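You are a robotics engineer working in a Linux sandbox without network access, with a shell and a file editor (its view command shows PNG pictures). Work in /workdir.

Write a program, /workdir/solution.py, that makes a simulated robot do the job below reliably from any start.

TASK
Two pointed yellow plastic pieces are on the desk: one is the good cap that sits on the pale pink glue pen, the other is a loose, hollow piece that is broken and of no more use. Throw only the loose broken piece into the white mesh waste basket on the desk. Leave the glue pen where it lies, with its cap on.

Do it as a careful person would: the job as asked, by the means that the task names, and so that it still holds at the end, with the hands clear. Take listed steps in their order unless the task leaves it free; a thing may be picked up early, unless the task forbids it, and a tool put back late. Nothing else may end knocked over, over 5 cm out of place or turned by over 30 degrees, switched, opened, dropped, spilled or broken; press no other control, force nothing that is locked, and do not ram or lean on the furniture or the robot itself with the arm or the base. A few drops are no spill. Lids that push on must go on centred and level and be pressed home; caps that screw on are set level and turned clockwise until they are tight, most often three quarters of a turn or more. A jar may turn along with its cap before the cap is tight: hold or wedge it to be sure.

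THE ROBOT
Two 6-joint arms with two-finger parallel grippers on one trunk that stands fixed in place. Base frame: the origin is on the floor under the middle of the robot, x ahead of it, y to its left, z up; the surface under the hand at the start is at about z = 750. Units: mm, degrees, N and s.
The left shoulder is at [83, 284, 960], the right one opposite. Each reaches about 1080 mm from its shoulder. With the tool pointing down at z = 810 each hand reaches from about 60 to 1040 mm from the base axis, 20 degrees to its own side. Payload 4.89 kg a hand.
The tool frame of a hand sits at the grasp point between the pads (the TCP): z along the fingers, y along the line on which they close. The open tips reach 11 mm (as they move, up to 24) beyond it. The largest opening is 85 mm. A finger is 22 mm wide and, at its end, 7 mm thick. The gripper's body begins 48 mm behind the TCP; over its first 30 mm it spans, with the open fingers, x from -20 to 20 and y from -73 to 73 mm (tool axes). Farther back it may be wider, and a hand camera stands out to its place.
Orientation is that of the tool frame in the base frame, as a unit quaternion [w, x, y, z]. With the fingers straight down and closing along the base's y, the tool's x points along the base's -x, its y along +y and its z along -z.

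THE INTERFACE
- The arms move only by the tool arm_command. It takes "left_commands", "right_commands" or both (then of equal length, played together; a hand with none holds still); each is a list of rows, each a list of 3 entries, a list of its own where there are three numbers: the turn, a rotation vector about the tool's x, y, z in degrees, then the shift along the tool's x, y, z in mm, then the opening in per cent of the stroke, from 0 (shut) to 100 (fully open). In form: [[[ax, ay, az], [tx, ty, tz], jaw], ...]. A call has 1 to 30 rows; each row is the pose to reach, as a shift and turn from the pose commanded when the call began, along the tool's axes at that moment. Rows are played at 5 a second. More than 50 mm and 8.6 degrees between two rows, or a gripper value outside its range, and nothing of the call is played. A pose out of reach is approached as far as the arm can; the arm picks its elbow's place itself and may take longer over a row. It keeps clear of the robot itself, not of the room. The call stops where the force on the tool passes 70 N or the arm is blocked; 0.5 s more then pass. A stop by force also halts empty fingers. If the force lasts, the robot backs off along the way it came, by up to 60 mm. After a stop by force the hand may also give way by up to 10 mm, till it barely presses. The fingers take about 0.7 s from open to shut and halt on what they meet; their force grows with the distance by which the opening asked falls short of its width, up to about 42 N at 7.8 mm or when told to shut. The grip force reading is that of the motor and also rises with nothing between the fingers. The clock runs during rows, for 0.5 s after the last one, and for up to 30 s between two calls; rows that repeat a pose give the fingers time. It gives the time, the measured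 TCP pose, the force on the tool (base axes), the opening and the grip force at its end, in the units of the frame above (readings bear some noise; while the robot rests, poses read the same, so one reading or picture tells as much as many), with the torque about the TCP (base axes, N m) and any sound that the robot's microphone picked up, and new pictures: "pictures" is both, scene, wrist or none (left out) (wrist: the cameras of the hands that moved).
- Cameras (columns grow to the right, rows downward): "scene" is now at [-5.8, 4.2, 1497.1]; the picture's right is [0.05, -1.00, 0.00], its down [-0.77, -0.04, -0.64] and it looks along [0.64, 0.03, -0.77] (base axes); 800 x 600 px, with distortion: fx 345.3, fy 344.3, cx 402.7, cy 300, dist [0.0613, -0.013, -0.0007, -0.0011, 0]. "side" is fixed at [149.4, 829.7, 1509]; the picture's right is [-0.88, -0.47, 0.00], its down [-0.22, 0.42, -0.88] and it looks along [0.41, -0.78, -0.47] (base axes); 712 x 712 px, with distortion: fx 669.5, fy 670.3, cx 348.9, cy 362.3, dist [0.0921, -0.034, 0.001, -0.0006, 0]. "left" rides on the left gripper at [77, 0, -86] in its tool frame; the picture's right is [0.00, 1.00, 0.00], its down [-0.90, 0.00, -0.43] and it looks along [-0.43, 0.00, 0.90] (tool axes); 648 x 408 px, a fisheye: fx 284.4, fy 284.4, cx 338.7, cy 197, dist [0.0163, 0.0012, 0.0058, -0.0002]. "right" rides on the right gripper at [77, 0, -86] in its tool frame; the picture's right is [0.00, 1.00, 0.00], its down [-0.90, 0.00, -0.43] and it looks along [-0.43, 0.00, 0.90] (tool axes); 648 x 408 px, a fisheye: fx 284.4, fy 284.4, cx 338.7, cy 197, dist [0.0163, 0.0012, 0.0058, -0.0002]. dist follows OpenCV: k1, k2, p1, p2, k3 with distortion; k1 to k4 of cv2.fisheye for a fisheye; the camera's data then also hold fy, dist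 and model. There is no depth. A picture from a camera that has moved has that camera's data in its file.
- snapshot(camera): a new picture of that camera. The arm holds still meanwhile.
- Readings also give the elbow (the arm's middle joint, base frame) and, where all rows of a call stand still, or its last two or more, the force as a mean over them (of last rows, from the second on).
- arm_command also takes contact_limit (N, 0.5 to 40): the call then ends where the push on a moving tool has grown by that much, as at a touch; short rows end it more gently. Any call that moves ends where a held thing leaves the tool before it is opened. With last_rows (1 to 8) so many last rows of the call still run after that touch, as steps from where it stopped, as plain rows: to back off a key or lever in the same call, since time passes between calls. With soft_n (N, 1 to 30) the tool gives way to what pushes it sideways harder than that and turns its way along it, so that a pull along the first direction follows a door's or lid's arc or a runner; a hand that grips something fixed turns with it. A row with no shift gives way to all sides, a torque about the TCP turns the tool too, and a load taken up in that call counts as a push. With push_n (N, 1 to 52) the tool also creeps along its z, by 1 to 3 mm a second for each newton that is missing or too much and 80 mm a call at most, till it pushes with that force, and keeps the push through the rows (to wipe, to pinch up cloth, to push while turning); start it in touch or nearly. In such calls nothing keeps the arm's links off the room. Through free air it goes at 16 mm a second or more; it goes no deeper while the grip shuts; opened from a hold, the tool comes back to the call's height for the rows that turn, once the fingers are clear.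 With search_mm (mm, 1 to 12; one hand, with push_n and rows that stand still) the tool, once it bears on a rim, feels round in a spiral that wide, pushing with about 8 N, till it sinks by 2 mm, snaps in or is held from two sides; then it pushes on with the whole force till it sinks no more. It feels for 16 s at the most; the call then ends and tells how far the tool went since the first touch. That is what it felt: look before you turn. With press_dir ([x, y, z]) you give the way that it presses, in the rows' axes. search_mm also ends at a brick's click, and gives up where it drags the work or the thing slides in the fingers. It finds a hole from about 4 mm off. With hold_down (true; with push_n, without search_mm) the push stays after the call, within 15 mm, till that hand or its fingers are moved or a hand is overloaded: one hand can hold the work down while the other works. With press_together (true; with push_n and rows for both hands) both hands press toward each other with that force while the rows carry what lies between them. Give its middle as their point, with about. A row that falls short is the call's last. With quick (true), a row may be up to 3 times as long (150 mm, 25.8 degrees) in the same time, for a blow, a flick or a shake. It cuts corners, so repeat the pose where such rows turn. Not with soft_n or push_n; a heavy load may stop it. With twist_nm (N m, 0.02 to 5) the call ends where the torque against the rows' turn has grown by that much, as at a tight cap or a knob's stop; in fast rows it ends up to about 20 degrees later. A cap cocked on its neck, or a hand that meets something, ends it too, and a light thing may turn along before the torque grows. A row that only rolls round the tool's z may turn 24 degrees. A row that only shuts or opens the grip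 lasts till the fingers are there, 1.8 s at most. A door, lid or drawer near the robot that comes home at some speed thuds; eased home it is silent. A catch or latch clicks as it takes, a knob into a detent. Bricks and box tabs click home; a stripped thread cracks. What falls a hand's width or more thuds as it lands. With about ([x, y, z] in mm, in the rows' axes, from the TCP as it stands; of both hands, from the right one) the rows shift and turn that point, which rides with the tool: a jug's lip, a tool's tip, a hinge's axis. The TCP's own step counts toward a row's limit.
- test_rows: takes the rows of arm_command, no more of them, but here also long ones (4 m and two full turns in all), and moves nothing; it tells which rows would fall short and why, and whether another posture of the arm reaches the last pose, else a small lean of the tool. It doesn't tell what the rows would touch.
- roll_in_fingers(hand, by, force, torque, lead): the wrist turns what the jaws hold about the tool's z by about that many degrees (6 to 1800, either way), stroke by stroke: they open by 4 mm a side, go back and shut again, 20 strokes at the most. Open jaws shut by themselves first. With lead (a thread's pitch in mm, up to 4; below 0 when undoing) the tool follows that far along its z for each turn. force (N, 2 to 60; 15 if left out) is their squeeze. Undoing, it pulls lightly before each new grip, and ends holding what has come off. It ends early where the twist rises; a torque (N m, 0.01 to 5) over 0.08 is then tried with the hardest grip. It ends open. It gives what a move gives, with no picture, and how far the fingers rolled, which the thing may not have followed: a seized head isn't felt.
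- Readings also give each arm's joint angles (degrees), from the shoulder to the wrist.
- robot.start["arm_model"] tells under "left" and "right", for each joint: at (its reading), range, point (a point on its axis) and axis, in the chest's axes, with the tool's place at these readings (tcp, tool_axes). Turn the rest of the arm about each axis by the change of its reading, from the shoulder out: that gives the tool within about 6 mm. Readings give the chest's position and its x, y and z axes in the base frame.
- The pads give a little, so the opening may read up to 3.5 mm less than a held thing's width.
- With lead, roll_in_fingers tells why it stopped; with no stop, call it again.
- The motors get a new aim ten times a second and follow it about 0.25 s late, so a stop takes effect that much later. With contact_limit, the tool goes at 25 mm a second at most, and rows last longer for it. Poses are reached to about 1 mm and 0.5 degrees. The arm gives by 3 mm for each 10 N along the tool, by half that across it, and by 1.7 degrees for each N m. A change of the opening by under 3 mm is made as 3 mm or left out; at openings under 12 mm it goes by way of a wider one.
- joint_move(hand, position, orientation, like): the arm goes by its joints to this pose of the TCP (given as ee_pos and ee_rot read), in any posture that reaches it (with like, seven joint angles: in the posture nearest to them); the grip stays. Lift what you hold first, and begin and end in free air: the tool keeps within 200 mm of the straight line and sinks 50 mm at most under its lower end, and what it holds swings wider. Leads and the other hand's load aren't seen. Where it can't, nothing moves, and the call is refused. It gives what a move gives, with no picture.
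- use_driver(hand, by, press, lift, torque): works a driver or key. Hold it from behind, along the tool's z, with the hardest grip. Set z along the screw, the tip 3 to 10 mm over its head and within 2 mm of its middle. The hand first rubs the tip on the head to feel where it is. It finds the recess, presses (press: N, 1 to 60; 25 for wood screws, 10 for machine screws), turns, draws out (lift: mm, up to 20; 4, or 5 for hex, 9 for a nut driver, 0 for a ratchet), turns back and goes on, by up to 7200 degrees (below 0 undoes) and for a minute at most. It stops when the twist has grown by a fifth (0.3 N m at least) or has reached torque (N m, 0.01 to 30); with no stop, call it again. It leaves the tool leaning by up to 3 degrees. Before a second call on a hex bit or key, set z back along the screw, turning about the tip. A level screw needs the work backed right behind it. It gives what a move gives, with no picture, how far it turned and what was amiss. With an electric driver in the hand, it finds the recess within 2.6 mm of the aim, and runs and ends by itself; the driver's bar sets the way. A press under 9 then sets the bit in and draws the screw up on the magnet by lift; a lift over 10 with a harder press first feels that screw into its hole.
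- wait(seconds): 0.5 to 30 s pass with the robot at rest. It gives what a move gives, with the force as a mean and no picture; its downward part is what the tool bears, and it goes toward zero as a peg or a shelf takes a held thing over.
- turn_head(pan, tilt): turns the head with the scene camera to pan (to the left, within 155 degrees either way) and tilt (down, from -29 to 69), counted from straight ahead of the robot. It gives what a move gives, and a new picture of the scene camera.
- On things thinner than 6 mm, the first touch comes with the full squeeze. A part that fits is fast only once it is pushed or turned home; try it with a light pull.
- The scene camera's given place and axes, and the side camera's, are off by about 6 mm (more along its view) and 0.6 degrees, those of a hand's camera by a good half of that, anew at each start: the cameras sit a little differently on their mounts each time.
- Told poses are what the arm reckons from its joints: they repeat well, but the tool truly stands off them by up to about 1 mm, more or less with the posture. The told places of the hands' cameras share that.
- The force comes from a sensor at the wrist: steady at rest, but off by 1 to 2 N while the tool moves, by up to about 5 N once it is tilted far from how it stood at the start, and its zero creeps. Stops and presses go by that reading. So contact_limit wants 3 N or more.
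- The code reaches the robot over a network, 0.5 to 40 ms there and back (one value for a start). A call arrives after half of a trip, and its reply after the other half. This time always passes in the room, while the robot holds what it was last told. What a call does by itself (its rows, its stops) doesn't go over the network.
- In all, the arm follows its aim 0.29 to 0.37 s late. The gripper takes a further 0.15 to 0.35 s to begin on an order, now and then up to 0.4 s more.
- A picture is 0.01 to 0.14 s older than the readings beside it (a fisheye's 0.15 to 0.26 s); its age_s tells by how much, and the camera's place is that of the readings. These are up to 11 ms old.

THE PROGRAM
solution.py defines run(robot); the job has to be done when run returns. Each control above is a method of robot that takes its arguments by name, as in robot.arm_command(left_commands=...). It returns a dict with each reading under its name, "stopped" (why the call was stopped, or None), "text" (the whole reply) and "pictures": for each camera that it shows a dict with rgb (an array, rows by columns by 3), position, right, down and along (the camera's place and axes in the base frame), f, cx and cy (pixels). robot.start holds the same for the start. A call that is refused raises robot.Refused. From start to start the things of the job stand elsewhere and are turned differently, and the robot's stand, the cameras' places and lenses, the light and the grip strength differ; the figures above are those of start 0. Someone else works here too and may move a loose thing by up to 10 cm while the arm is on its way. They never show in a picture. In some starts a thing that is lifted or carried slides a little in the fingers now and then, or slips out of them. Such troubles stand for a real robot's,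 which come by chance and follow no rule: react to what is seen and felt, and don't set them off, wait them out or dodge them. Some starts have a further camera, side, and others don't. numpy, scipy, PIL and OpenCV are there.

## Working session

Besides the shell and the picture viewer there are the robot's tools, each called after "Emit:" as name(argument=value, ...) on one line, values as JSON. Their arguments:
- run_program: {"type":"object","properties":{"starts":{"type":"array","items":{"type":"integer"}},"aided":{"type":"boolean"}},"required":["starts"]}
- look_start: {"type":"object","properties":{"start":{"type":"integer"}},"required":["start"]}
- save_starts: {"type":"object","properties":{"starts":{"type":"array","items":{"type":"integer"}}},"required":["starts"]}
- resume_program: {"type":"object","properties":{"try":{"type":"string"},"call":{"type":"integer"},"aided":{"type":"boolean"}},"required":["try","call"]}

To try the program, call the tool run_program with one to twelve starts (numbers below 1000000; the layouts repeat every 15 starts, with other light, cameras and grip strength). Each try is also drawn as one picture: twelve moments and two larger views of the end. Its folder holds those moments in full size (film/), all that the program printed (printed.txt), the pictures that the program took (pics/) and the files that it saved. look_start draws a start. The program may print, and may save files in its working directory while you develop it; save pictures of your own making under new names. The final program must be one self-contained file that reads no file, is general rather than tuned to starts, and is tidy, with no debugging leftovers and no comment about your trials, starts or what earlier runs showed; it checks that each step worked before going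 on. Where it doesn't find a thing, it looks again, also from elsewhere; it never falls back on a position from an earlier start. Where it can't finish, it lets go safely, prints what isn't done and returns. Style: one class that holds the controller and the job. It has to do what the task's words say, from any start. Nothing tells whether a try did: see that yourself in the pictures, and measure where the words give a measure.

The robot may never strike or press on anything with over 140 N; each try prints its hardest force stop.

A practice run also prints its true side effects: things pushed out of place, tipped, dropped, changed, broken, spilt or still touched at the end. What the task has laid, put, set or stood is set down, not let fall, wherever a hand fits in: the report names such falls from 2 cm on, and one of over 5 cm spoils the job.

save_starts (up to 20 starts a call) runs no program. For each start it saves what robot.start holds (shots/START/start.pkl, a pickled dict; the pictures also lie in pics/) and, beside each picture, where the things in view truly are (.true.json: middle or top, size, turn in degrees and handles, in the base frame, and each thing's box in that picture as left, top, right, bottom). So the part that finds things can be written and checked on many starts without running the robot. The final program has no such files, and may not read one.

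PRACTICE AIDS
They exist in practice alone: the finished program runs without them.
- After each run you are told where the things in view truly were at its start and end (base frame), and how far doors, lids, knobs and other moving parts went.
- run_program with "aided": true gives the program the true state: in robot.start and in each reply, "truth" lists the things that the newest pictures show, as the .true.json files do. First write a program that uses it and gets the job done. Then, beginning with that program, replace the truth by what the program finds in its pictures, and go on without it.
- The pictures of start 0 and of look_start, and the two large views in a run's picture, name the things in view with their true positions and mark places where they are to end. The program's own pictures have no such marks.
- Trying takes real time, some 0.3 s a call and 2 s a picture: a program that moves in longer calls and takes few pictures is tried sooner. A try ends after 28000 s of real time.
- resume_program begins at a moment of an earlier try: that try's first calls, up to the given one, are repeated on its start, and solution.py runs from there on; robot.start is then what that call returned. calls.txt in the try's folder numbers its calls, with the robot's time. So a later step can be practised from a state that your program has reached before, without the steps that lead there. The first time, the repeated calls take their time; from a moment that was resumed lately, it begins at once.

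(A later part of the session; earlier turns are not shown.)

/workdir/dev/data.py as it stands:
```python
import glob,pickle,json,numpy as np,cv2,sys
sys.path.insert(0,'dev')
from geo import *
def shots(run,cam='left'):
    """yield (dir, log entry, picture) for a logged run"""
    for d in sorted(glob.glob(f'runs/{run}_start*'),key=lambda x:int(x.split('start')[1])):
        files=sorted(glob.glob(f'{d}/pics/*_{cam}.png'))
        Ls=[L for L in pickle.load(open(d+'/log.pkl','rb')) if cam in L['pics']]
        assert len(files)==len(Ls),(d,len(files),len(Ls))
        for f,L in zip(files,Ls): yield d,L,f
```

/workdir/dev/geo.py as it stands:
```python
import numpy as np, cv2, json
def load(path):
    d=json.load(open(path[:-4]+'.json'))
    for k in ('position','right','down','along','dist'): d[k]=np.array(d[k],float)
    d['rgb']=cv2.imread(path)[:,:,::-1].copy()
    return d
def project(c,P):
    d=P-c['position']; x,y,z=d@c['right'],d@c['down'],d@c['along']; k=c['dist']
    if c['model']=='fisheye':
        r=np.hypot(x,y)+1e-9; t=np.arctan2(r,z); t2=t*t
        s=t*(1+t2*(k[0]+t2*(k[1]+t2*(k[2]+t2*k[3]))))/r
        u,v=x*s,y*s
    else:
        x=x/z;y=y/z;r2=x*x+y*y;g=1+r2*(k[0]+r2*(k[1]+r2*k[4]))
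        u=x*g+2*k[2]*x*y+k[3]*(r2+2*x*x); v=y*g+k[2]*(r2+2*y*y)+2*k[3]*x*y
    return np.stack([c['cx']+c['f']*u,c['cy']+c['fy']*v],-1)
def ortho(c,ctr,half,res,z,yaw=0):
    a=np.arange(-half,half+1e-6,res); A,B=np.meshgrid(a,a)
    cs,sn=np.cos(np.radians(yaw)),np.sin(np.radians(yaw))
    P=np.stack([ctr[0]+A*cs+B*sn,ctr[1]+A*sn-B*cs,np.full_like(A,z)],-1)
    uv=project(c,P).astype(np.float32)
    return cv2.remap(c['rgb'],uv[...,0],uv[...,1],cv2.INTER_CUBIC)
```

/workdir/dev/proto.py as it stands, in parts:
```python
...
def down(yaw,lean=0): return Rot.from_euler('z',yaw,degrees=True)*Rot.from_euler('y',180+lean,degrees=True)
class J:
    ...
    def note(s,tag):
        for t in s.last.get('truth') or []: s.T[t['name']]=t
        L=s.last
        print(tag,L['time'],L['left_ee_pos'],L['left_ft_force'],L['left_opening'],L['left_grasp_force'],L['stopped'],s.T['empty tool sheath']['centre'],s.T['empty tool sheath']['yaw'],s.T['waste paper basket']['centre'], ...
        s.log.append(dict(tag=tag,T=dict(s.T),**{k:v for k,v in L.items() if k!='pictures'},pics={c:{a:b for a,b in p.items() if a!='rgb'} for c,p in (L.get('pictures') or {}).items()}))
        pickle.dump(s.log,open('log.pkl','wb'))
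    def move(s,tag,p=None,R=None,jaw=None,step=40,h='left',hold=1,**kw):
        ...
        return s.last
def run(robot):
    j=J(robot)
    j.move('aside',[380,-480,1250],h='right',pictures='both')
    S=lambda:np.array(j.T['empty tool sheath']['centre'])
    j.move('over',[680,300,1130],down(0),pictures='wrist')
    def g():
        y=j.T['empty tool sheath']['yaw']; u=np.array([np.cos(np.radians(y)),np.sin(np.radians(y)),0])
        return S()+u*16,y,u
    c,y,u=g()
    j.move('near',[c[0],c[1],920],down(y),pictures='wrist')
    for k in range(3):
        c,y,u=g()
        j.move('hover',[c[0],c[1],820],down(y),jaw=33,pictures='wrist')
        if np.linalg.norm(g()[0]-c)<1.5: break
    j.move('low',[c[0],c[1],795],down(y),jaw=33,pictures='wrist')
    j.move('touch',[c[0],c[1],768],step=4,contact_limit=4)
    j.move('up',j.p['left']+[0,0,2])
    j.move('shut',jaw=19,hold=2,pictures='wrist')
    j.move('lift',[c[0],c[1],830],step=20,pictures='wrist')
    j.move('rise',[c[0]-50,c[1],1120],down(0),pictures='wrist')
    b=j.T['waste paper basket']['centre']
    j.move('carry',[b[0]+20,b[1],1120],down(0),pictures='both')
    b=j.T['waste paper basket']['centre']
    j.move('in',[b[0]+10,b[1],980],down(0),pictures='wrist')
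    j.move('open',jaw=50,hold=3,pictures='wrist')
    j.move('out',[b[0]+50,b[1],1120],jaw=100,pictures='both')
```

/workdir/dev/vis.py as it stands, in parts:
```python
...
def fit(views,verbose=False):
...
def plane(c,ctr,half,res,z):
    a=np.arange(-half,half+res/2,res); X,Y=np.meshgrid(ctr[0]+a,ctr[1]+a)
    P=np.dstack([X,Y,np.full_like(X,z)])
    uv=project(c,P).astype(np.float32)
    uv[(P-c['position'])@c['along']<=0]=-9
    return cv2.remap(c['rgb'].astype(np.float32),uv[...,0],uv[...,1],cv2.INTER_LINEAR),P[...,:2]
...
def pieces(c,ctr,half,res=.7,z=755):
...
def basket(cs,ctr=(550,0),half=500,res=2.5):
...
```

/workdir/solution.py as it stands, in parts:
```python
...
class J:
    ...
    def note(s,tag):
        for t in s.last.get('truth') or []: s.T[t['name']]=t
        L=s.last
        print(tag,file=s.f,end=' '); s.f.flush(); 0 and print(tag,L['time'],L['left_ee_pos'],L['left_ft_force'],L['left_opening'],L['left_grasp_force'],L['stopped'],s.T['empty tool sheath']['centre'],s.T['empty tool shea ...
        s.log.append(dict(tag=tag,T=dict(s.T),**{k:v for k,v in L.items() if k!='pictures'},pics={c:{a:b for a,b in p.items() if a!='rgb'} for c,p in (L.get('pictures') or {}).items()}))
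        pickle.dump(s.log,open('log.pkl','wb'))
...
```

```bash
cd /workdir; cat > dev/t3.py <<'E'
import sys,time; sys.path.insert(0,'dev')
from data import *
from vis import *
np.set_printoptions(precision=1,suppress=True,linewidth=200)
for s in range(20):
    b=[t for t in json.load(open(f'shots/{s}/pics/000_scene.true.json'))['things'] if 'basket' in t['name']][0]['centre']
    cs=[load(f'shots/{s}/pics/000_{cam}.png') for cam in ('scene','right','left')]
    print(s,end=' ');t=time.time()
    for x in ([cs[0]],[cs[1]],[cs[2]]):
        p,a,r=basket(x); print(p-b[:2],'%.2f %.2f'%(a,r),end=' | ')
    print('%.1f'%(time.time()-t))
last=None
for d,L,f in shots('006'):
    if L['tag'] in('rise','carry','out','over'):
        b=L['T']['waste paper basket']['centre']
        p,a,r=basket([load(f)],b,290)
        print('\n'+d if d!=last else '',L['tag'],p-b[:2],'%.2f %.2f'%(a,r),end=' | '); last=d
print()
np.set_printoptions(precision=2)
for d,L,f in shots('003'):
    if d[-2:] in ('t0','10','t6') and L['tag'] in('over','out'):
        print(d,L['tag'])
        for x in pieces(load(f),(750,100),520,1.2): print('    ',x['mid'].round(),'L %.0f'%x['L'],x['w'].round(),'pink %.2f'%x['pink'],x['col'])
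E
python dev/t3.py
```

```text
0 [-6.5  1. ] 0.68 0.21 | [ 1. -4.] 0.76 0.22 | [ 3.5 -4. ] 0.73 0.22 | 0.4
1 [ 1.  -6.5] 0.83 0.19 | [ 1. -4.] 0.40 0.20 | [-6.5  1. ] 0.76 0.19 | 0.4
2 [-0.5 -5. ] 0.99 0.19 | [ 4.5 -7.5] 0.67 0.22 | [-3. -5.] 0.94 0.26 | 0.4
3 [ 0.  10.5] 0.51 0.21 | [ 2.5 -2. ] 0.52 0.17 | [ 0.  -4.5] 0.89 0.20 | 0.4
4 [ 7.5 -4. ] 0.85 0.24 | [ -2.5 -11.5] 0.29 0.22 | [0.  3.5] 0.63 0.18 | 0.4
5 [ 6. -3.] 0.47 0.21 | [-6.5  2. ] 0.43 0.19 | [-1.5  2. ] 0.75 0.18 | 0.4
6 [1.5 4.5] 0.84 0.28 | [4. 7.] 0.40 0.21 | [ -1.  -10.5] 0.60 0.18 | 0.4
7 [-1.  0.] 0.90 0.23 | [-1.   7.5] 0.50 0.22 | [ 1.5 -5. ] 0.76 0.21 | 0.4
8 [-7.   1.5] 0.96 0.21 | [ 0.5 -1. ] 0.56 0.23 | [-4.5  6.5] 0.76 0.23 | 0.4
9 [-7.  0.] 0.80 0.20 | [-4.5  0. ] 0.44 0.23 | [0.5 0. ] 0.38 0.18 | 0.4
10 [2. 7.] 0.88 0.27 | [ 7. -3.] 0.36 0.25 | [ -0.5 -10.5] 0.86 0.19 | 0.4
11 [2.5 4. ] 0.47 0.22 | [ 2.5 -6. ] 0.41 0.22 | [  0. -11.] 0.43 0.18 | 0.4
12 [2.5 4.5] 0.83 0.19 | [ 0.  -0.5] 0.39 0.19 | [  0.  -10.5] 0.65 0.22 | 0.4
13 [13.5  2. ] 0.50 0.22 | [-1.5  9.5] 0.28 0.19 | [-1.5 -0.5] 0.73 0.23 | 0.4
14 [2.5 1. ] 0.72 0.22 | [-2.5 -1.5] 0.38 0.20 | [ 7.5 -4. ] 0.46 0.23 | 0.4
15 [-1.5 11. ] 0.56 0.23 | [-1.5  1. ] 0.64 0.20 | [-1.5 -4. ] 0.43 0.18 | 0.4
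16 [6. 1.] 0.87 0.23 | [1. 1.] 0.37 0.21 | [-1.5 -4. ] 0.66 0.18 | 0.4
17 [7. 5.] 0.92 0.23 | [-0.5 -2.5] 0.49 0.21 | [ 2.  -2.5] 0.67 0.19 | 0.4
18 [-2.5 -4.5] 0.97 0.20 | [5. 3.] 0.67 0.19 | [0.  0.5] 0.87 0.17 | 0.4
19 [-2.5  8.5] 0.97 0.22 | [-7.5 -1.5] 0.61 0.20 | [0.  3.5] 0.88 0.20 | 0.4

runs/006_start10 over [ 92.5 157.5] 0.20 0.18 |  rise [222.5 142.5] 0.15 0.13 |  carry [-22.5 -22.5] 0.31 0.28 |  out [ 0. -5.] 0.28 0.21 | 
runs/006_start12 over [212.5 157.5] 0.15 0.14 |  rise [230. 265.] 0.12 0.11 |  carry [  5.  -12.5] 0.26 0.19 |  out [  2.5 -12.5] 0.28 0.23 | 
runs/006_start13 over [280. 105.] 0.16 0.15 |  rise [247.5 112.5] 0.16 0.16 |  carry [ 0.  -2.5] 0.31 0.21 |  out [ 2.5 -2.5] 0.26 0.21 | 
runs/006_start14 over [240. 100.] 0.17 0.16 |  rise [287.5 157.5] 0.14 0.12 |  carry [ 5.  -2.5] 0.26 0.18 |  out [ 7.5 -2.5] 0.26 0.21 | 
runs/006_start21 over [235.  157.5] 0.15 0.15 |  rise [147.5 175. ] 0.11 0.10 |  carry [ 0.  -2.5] 0.25 0.21 |  out [ 0.  -7.5] 0.25 0.21 | 
runs/006_start22 over [222.5 110. ] 0.14 0.13 |  rise [270.  142.5] 0.16 0.10 |  carry [0. 0.] 0.48 0.22 |  out [0. 0.] 0.42 0.19 | 
runs/006_start24 over [247.5  37.5] 0.19 0.14 |  rise [257.5 117.5] 0.16 0.16 |  carry [ 7.5 -7.5] 0.23 0.20 |  out [225.  -27.5] 0.26 0.26 | 
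runs/006_start25 over [152.5 282.5] 0.14 0.13 |  rise [167.5  60. ] 0.10 0.10 |  carry [ 0.  -7.5] 0.39 0.24 |  out [ 0.  -7.5] 0.38 0.22 | 
runs/003_start0 over
     [879. 307.] L 57 [13. 20.] pink 1.00 [0.88 0.55]
     [817. 338.] L 58 [11. 20.] pink 0.07 [0.88 0.54]
runs/003_start0 out
     [488.  46.] L 58 [11. 19.] pink 0.00 [0.88 0.54]
     [1265.  301.] L 33 [11.  8.] pink 0.00 [0.88 0.61]
runs/003_start6 over
     [1264.  340.] L 36 [12. 12.] pink 0.00 [0.89 0.6 ]
     [876. 347.] L 57 [14. 21.] pink 1.00 [0.87 0.52]
     [815. 377.] L 57 [12. 20.] pink 0.07 [0.88 0.53]
runs/003_start6 out
     [872. 343.] L 57 [19. 27.] pink 1.00 [0.89 0.56]
     [785. 350.] L 53 [12. 21.] pink 0.18 [0.89 0.57]
runs/003_start10 over
     [875. 301.] L 58 [12. 20.] pink 1.00 [0.89 0.54]
     [1265.  295.] L 33 [ 8. 13.] pink 0.32 [0.89 0.61]
     [812. 332.] L 59 [12. 20.] pink 0.06 [0.88 0.53]
runs/003_start10 out
     [ 507. -138.] L 61 [7. 9.] pink 0.00 [0.89 0.58]
     [875. 306.] L 60 [20. 30.] pink 0.98 [0.88 0.55]
```

```bash
cd /workdir; python -c "
import sys; sys.path.insert(0,'dev')
from data import *
o=[];o2=[];o3=[]
for d,L,f in shots('006'):
    if d[-2:] in('10','24') and L['tag']=='carry': o.append(cv2.imread(f))
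    if d[-2:] in('10','21') and L['tag']=='out': o2.append(cv2.imread(f))
for d,L,f in shots('006','scene'):
    if d[-2:] in('10','24') and L['tag']=='carry': o3.append(cv2.imread(f)[50:458,76:724])
cv2.imwrite('pics/z.png',np.vstack([np.hstack(o),np.hstack(o2),np.hstack(o3)]))"
```

```text
(no output)
```

View /workdir/pics/z.png

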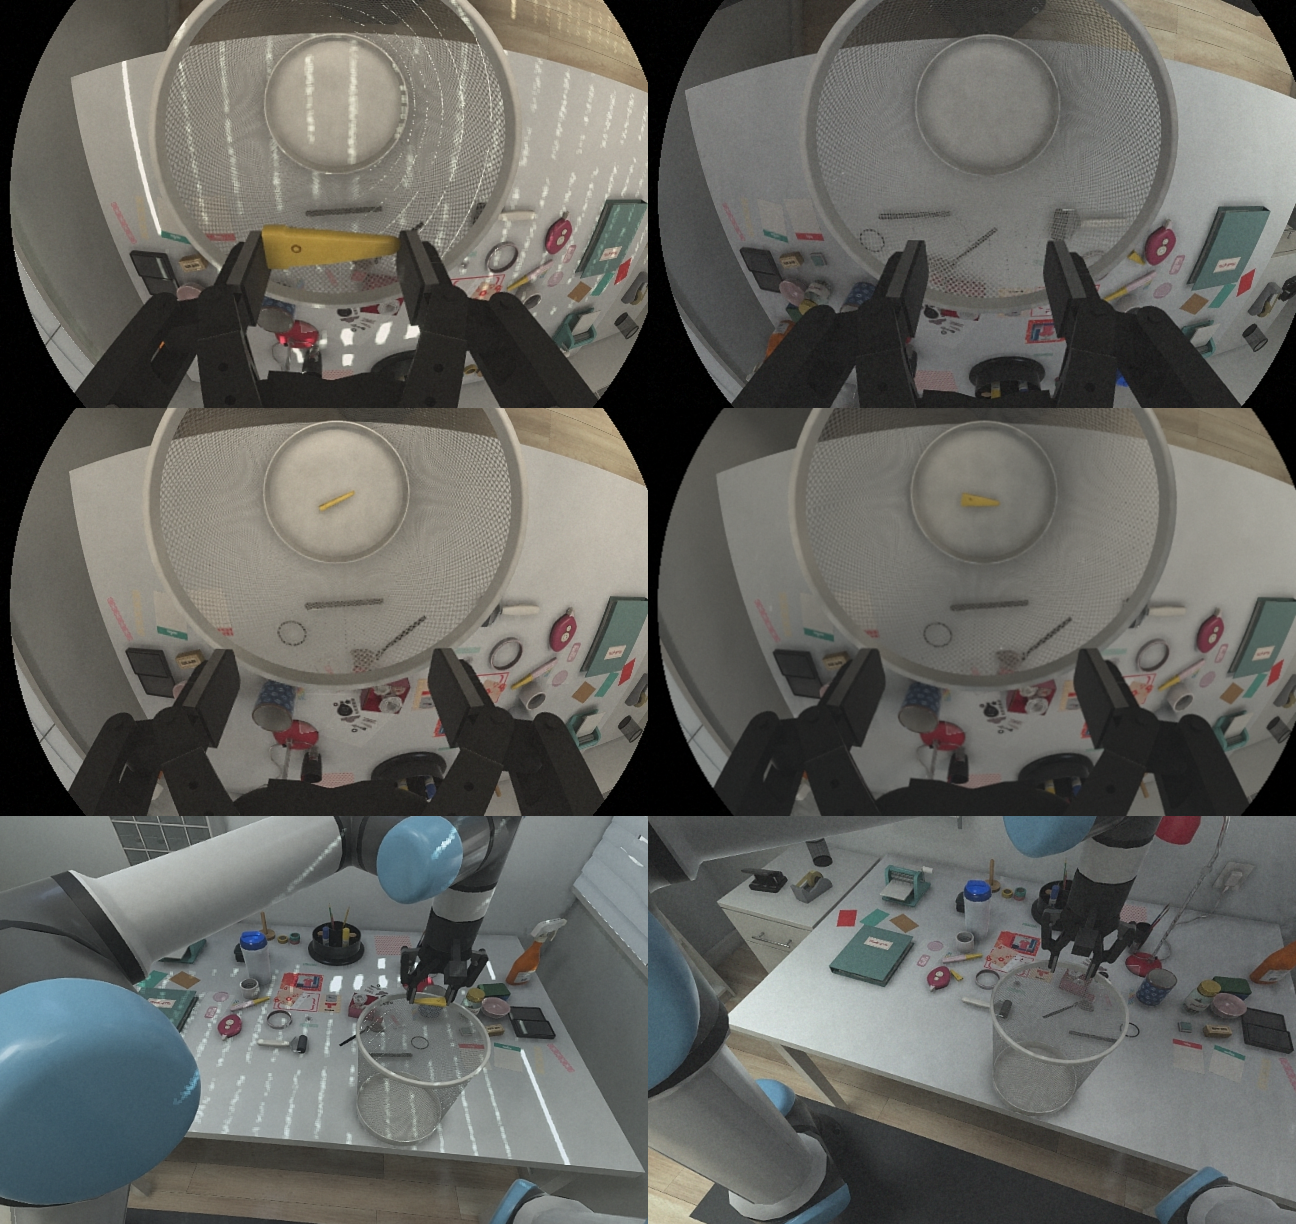

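```bash
cd /workdir; cat >> dev/vis.py <<'E'
def rim_votes(c,ctr,half,res=2.):
    im,XY=plane(c,ctr,half,res/2,1036)
    g=np.log(cv2.GaussianBlur(im.mean(2),(0,0),1.3)+10)
    gx=cv2.Sobel(g,-1,1,0)[::2,::2]/8; gy=cv2.Sobel(g,-1,0,1)[::2,::2]/8; XY=XY[::2,::2]
    acc=0
    for a in np.radians(np.arange(0,360,5)):
        dx,dy=np.cos(a),np.sin(a)
        e=np.clip((abs(gx*dx+gy*dy)-2*abs(gx*dy-gy*dx))/.01,0,1).astype(np.float32)
        for r in (122,130):
            acc=acc+cv2.warpAffine(e,np.float32([[1,0,-r*dx/res],[0,1,-r*dy/res]]),e.shape[::-1])/144
    return acc,XY
def basket2(cs,ctr=(550,0),half=500):
    V=[rim_votes(c,ctr,half) for c in cs]; XY=V[0][1]
    tot=np.mean([cv2.GaussianBlur(ndimage.maximum_filter(v-cv2.blur(v,(31,31)),7),(0,0),2) for v,_ in V],0)
    i=np.unravel_index(tot.argmax(),tot.shape)
    far=np.linalg.norm(XY-XY[i],axis=2)>35
    return XY[i],tot[i],tot[far].max()
E
cat > dev/t3.py <<'E'
import sys,time; sys.path.insert(0,'dev')
from data import *
from vis import *
np.set_printoptions(precision=1,suppress=True,linewidth=200)
for s in range(0,20,2):
    b=[t for t in json.load(open(f'shots/{s}/pics/000_scene.true.json'))['things'] if 'basket' in t['name']][0]['centre']
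    cs=[load(f'shots/{s}/pics/000_{cam}.png') for cam in ('scene','right','left')]
    print(s,end=' ');t=time.time()
    for x in ([cs[0]],[cs[1]],[cs[2]],cs):
        p,a,r=basket2(x); print(p-b[:2],'%.2f %.2f'%(a,r),end=' | ')
    print('%.1f'%(time.time()-t))
for run in ('003','006'):
  A=[x for x in shots(run) if x[1]['tag']=='carry']; B=[x for x in shots(run,'scene') if x[1]['tag']=='carry']
  for (d,L,f),(_,_,f2) in zip(A,B):
    b=L['T']['waste paper basket']['centre']; print(d[5:],end=' ')
    for x in ([f],[f2],[f,f2]):
        p,a,r=basket2([load(k) for k in x],b,290); print(p-b[:2],'%.2f %.2f'%(a,r),end=' | ')
    print()
E
python dev/t3.py
python - <<'E'
s=open('dev/proto.py').read()
s=s.replace("        print(tag,","        0 and print(tag,")
s=s[:s.index('def run(robot)')]+'''def run(robot):
    j=J(robot)
    S=np.array(j.T['empty tool sheath']['centre'])
    R=down(35)
    for k,(dx,dy) in enumerate([(0,0),(35,-55),(35,55)]):
        c=S+R.apply([-45+dx,dy,0])
        if k==0: j.move('over',[c[0],c[1],1100],R)
        j.move('s%d'%k,[c[0],c[1],905],R,pictures='wrist')
'''
open('solution.py','w').write(s)
E
```

```text
0 [-10.  -2.] 0.43 0.17 | [ 0. -6.] 0.44 0.15 | [4. 0.] 0.48 0.15 | [-2. -4.] 0.44 0.09 | 1.2
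2 [-1. -6.] 0.61 0.18 | [ 3. -8.] 0.43 0.15 | [-3. -4.] 0.56 0.17 | [-1. -6.] 0.52 0.09 | 1.0
4 [ 4. -4.] 0.56 0.14 | [-4. -4.] 0.42 0.17 | [-2.  6.] 0.48 0.17 | [0. 0.] 0.45 0.10 | 1.1
6 [1. 4.] 0.59 0.15 | [3. 2.] 0.37 0.15 | [ -1. -10.] 0.42 0.16 | [1. 0.] 0.42 0.11 | 1.0
8 [-8.  0.] 0.58 0.15 | [0. 0.] 0.53 0.16 | [-4.  6.] 0.46 0.14 | [-4.  2.] 0.50 0.09 | 1.1
10 [1. 9.] 0.48 0.17 | [ 3. -9.] 0.35 0.14 | [ -1. -11.] 0.40 0.13 | [1. 1.] 0.36 0.10 | 1.0
12 [1. 5.] 0.55 0.14 | [-1. -1.] 0.36 0.19 | [  1. -11.] 0.42 0.15 | [ 1. -1.] 0.41 0.10 | 1.1
14 [2. 0.] 0.52 0.15 | [-4.  2.] 0.41 0.15 | [ 6. -2.] 0.39 0.13 | [2. 0.] 0.43 0.09 | 1.1
16 [6. 1.] 0.57 0.15 | [-4. -1.] 0.45 0.21 | [-2. -3.] 0.44 0.16 | [ 2. -1.] 0.47 0.10 | 1.1
18 [-4. -5.] 0.50 0.17 | [6. 1.] 0.50 0.19 | [0. 1.] 0.58 0.16 | [ 0. -1.] 0.51 0.10 | 1.1
003_start0 [2. 4.] 0.33 0.14 | [-6.  0.] 0.37 0.16 | [-2.  2.] 0.34 0.10 | 
003_start1 [-2.  4.] 0.33 0.13 | [ 2. -6.] 0.50 0.18 | [ 0. -2.] 0.39 0.10 | 
003_start2 [-2. -2.] 0.32 0.13 | [-2. -6.] 0.48 0.17 | [-2. -4.] 0.40 0.11 | 
003_start3 [ 0. -2.] 0.36 0.13 | [-4.  6.] 0.36 0.15 | [0. 0.] 0.35 0.09 | 
003_start4 [0. 4.] 0.24 0.13 | [ 4. -4.] 0.48 0.16 | [ 4. -2.] 0.34 0.10 | 
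003_start5 [0. 0.] 0.33 0.12 | [ 8. -2.] 0.36 0.14 | [ 4. -2.] 0.34 0.08 | 
003_start6 [ 0. -6.] 0.35 0.12 | [0. 4.] 0.51 0.13 | [0. 0.] 0.40 0.10 | 
003_start7 [-2. -2.] 0.29 0.13 | [-4.  0.] 0.50 0.15 | [-2.  0.] 0.40 0.09 | 
003_start8 [0. 2.] 0.28 0.13 | [-8.  0.] 0.49 0.14 | [-4.  0.] 0.38 0.09 | 
003_start9 [4. 2.] 0.30 0.13 | [-8.  2.] 0.46 0.14 | [-4.  2.] 0.37 0.10 | 
003_start10 [ 0. -6.] 0.26 0.13 | [0. 8.] 0.44 0.15 | [0. 4.] 0.31 0.10 | 
003_start11 [  4. -10.] 0.33 0.12 | [4. 2.] 0.38 0.13 | [ 4. -2.] 0.34 0.10 | 
006_start10 [ 0. -6.] 0.25 0.16 | [0. 8.] 0.45 0.15 | [0. 4.] 0.32 0.11 | 
006_start12 [ 0. -6.] 0.26 0.14 | [0. 4.] 0.48 0.15 | [0. 2.] 0.35 0.09 | 
006_start13 [0. 0.] 0.29 0.17 | [12.  2.] 0.38 0.16 | [6. 0.] 0.32 0.11 | 
006_start14 [ 6. -4.] 0.32 0.14 | [2. 0.] 0.50 0.15 | [2. 0.] 0.40 0.09 | 
006_start21 [ 0. -2.] 0.30 0.17 | [ 2. -2.] 0.48 0.13 | [ 2. -2.] 0.39 0.11 | 
006_start22 [0. 0.] 0.37 0.16 | [-8.  0.] 0.46 0.14 | [-4.  0.] 0.40 0.10 | 
006_start24 [6. 0.] 0.25 0.14 | [6. 8.] 0.48 0.13 | [6. 6.] 0.36 0.11 | 
006_start25 [ 2. -6.] 0.29 0.15 | [-2.  8.] 0.49 0.14 | [-2.  4.] 0.35 0.09 | 
```

Emit:
run_program(starts=[10,13,5], aided=true)

```text
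start 10: the program ran to its end; ended at 8 s after 4 calls; force stops 0; side effects: none; picture: runs/007_start10/film.png
truly, at the start (base frame, mm): empty tool sheath middle [816.0, 338.0, 754.0], turned -55.0 degrees; waste paper basket middle [473.0, -147.0, 895.0], turned 4.0 degrees; glue pen middle [848.0, 350.0, 757.0], turned -147.0 degrees
truly, at the end (base frame, mm): empty tool sheath middle [816.0, 338.0, 754.0], turned -55.0 degrees; waste paper basket middle [473.0, -147.0, 895.0], turned 4.0 degrees; glue pen middle [848.0, 350.0, 757.0], turned -147.0 degrees; tape runner middle [728.0, 378.0, 761.0], turned -93.0 degrees; dotted washi tape strip middle [859.0, 396.0, 750.0], its own corners [[844.0, 406.0, 750.0], [841.0, 391.0, 750.0], [875.0, 386.0, 750.0], [877.0, 401.0, 750.0]], 100% lying open; word label die-cut middle [805.0, 465.0, 750.0], turned -90.0 degrees; cellophane sleeve middle [851.0, 465.0, 750.0], its own corners [[801.0, 523.0, 750.0], [787.0, 424.0, 750.0], [901.0, 408.0, 750.0], [915.0, 507.0, 750.0]], 100% lying open; glue pen cap middle [877.0, 306.0, 757.0], turned -147.0 degrees; foam tape roll middle [917.0, 354.0, 771.0], turned -50.0 degrees; tape runner roller middle [673.0, 381.0, 761.0], turned to -0.0 degrees (shut 0.0, open 360.0); scalloped circle die-cut middle [890.0, 456.0, 750.0], turned -90.0 degrees; bottle lid middle [1002.0, 337.0, 916.0], turned -90.0 degrees; double-sided tape roll middle [788.0, 228.0, 756.0], turned -90.0 degrees; drink bottle middle [1002.0, 337.0, 830.0], turned -90.0 degrees; brayer roller middle [675.0, 205.0, 758.0], turned -90.0 degrees; floral card middle [920.0, 218.0, 751.0], its own corners [[884.0, 271.0, 751.0], [860.0, 198.0, 751.0], [956.0, 166.0,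 751.0], [981.0, 238.0, 751.0]], 100% lying open
truly, parts that move: tape runner roller turns from 0 (shut) to 360 (open) degrees: -0 at the start, -0 to -0 on the way, -0 at the end

start 13: the program ran to its end; ended at 9 s after 4 calls; force stops 0; side effects: none; picture: runs/007_start13/film.png
truly, at the start (base frame, mm): empty tool sheath middle [766.0, 288.0, 754.0], turned -55.0 degrees; waste paper basket middle [414.0, -77.0, 895.0], turned -98.0 degrees; glue pen middle [798.0, 300.0, 757.0], turned -147.0 degrees
truly, at the end (base frame, mm): empty tool sheath middle [766.0, 288.0, 754.0], turned -55.0 degrees; waste paper basket middle [414.0, -77.0, 895.0], turned -98.0 degrees; glue pen middle [798.0, 300.0, 757.0], turned -147.0 degrees; tape runner middle [678.0, 328.0, 761.0], turned -93.0 degrees; dotted washi tape strip middle [809.0, 346.0, 750.0], its own corners [[793.0, 356.0, 750.0], [791.0, 341.0, 750.0], [825.0, 336.0, 750.0], [827.0, 351.0, 750.0]], 100% lying open; word label die-cut middle [755.0, 415.0, 750.0], turned -90.0 degrees; cellophane sleeve middle [801.0, 415.0, 750.0], its own corners [[751.0, 473.0, 750.0], [737.0, 374.0, 750.0], [851.0, 358.0, 750.0], [865.0, 457.0, 750.0]], 100% lying open; glue pen cap middle [827.0, 256.0, 757.0], turned -147.0 degrees; foam tape roll middle [867.0, 304.0, 771.0], turned -50.0 degrees; scalloped circle die-cut middle [840.0, 406.0, 750.0], turned -90.0 degrees; bottle lid middle [952.0, 287.0, 916.0], turned -90.0 degrees; double-sided tape roll middle [738.0, 178.0, 756.0], turned -90.0 degrees; drink bottle middle [952.0, 287.0, 830.0], turned -90.0 degrees; brayer roller middle [625.0, 155.0, 758.0], turned -90.0 degrees; floral card middle [870.0, 168.0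, 751.0], its own corners [[834.0, 221.0, 751.0], [810.0, 148.0, 751.0], [906.0, 116.0, 751.0], [931.0, 188.0, 751.0]], 100% lying open; album cover middle [710.0, 575.0, 778.0], turned to -0.0 degrees (shut 0.0, open 186.0)
truly, parts that move: album cover turns from 0 (shut) to 186 (open) degrees: -0 at the start, -0 to -0 on the way, -0 at the end

start 5: the program ran to its end; ended at 8 s after 4 calls; force stops 0; side effects: none; picture: runs/007_start5/film.png
truly, at the start (base frame, mm): empty tool sheath middle [766.0, 338.0, 754.0], turned -55.0 degrees; waste paper basket middle [429.0, -122.0, 895.0], turned -173.0 degrees; glue pen middle [798.0, 350.0, 757.0], turned -147.0 degrees
truly, at the end (base frame, mm): empty tool sheath middle [766.0, 338.0, 754.0], turned -55.0 degrees; waste paper basket middle [429.0, -122.0, 895.0], turned -173.0 degrees; glue pen middle [798.0, 350.0, 757.0], turned -147.0 degrees; tape runner middle [678.0, 378.0, 761.0], turned -93.0 degrees; dotted washi tape strip middle [809.0, 396.0, 750.0], its own corners [[793.0, 406.0, 750.0], [791.0, 391.0, 750.0], [825.0, 386.0, 750.0], [827.0, 401.0, 750.0]], 100% lying open; word label die-cut middle [755.0, 465.0, 750.0], turned -90.0 degrees; cellophane sleeve middle [801.0, 465.0, 750.0], its own corners [[751.0, 523.0, 750.0], [737.0, 424.0, 750.0], [851.0, 408.0, 750.0], [865.0, 507.0, 750.0]], 100% lying open; glue pen cap middle [827.0, 307.0, 757.0], turned -147.0 degrees; foam tape roll middle [867.0, 354.0, 771.0], turned -50.0 degrees; scalloped circle die-cut middle [840.0, 456.0, 750.0], turned -90.0 degrees; bottle lid middle [951.0, 338.0, 916.0], turned -90.0 degrees; double-sided tape roll middle [738.0, 228.0, 756.0], turned -90.0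 degrees; drink bottle middle [951.0, 338.0, 830.0], turned -90.0 degrees; brayer roller middle [625.0, 205.0, 758.0], turned -90.0 degrees; floral card middle [870.0, 219.0, 751.0], its own corners [[834.0, 271.0, 751.0], [810.0, 199.0, 751.0], [906.0, 166.0, 751.0], [931.0, 239.0, 751.0]], 100% lying open; album cover middle [710.0, 625.0, 778.0], turned to -0.0 degrees (shut 0.0, open 186.0)
truly, parts that move: album cover turns from 0 (shut) to 186 (open) degrees: -0 at the start, -0 to -0 on the way, -0 at the end
```

```bash
cd /workdir; cat >> dev/vis.py <<'E'
def look(c,P,img):
    uv=project(c,P).astype(np.float32)
    return cv2.remap(img,uv[...,0],uv[...,1],cv2.INTER_LINEAR,borderValue=(np.nan,)*3)
def relief(cs,ctr,half=100,res=.8):
    a=np.arange(-half,half+res/2,res); X,Y=np.meshgrid(ctr[0]+a,ctr[1]+a)
    G=np.dstack([X,Y,np.full_like(X,750)]); C=cs[0]['position']
    def detail(c):
        g=np.log(c['rgb'].astype(np.float32)+15)
        return cv2.GaussianBlur(g,(0,0),1)-cv2.GaussianBlur(g,(0,0),3)
    D=[detail(c) for c in cs]
    ref=np.nan_to_num(look(cs[0],G,D[0]))
    H=np.r_[-3:30:1.5,30:75:3]
    at=lambda h:G+(C-G)*(np.asarray(h)/(C[2]-750))[...,None]
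    box=lambda v:cv2.GaussianBlur(v,(0,0),2.5)
    e0=box((ref**2).sum(2)); S=[]
    for h in H:
        P=at(h); s=0
        for c,d in zip(cs[1:],D[1:]):
            o=np.nan_to_num(look(c,P,d))
            s=s+2*box((ref*o).sum(2))/(e0+box((o**2).sum(2))+1e-4)
        S.append(s/(len(cs)-1))
    S=np.array(S); k=S.argmax(0); best=S.max(0); flat=S[abs(H)<2].max(0)
    g=np.log(cv2.GaussianBlur(np.nan_to_num(look(cs[0],G,cs[0]['rgb'].astype(np.float32))),(0,0),1.2)+15)
    gx,gy=[(cv2.Sobel(g,-1,*d)/8/res*1000).astype(np.int16) for d in((1,0),(0,1))]
    edge=cv2.Canny(gx,gy,20,35,L2gradient=True)>0
    h=H[k]; ok=edge&(best>.5)
    raised=ok&(best>flat+.12)&(h>2)
    return at(h)[raised],at(h)[ok&~raised],at(h*0)[edge&~ok]
E
cat > dev/t4.py <<'E'
import sys,time; sys.path.insert(0,'dev')
from data import *
from vis import *
import itertools
o=[]
for d,grp in itertools.groupby(shots('007'),key=lambda x:x[0]):
    grp=list(grp)[1:]; V=[]
    for _,L,f in grp:
        q=L['left_ee_rot']; V.append((load(f),np.array(L['left_ee_pos']),Rot.from_quat(q[1:]+q[:1]),L['left_opening']))
    off,_=fit(V)
    for c,p,R,w in V: c['position']=c['position']+R.apply(off)
    s=np.array(L['T']['empty tool sheath']['centre'])
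    t=time.time(); A,B,U=relief([v[0] for v in V],s); print(time.time()-t,len(A),len(B),len(U))
    im=np.clip(plane(V[0][0],s,110,.4,750)[0][:,:,::-1],0,255).astype(np.uint8).copy(); im2=im*0
    for P,kind in((A,0),(B,1),(U,2)):
        for p in P:
            col=cv2.applyColorMap(np.uint8([[min(255,(p[2]-750)*6)]]),cv2.COLORMAP_TURBO)[0,0].tolist() if kind==0 else (255,255,255) if kind==1 else (255,0,255)
            cv2.circle(im2,tuple(((p[:2]-s[:2]+110)/.4).astype(int).tolist()),1,col,-1)
    o.append(np.vstack([im,im2]))
cv2.imwrite('pics/z.png',np.hstack(o))
E
python dev/t4.py
```

```text
0.34091877937316895 1522 2049 373
0.32274961471557617 2099 2041 1615
0.3331882953643799 1805 1931 871
```

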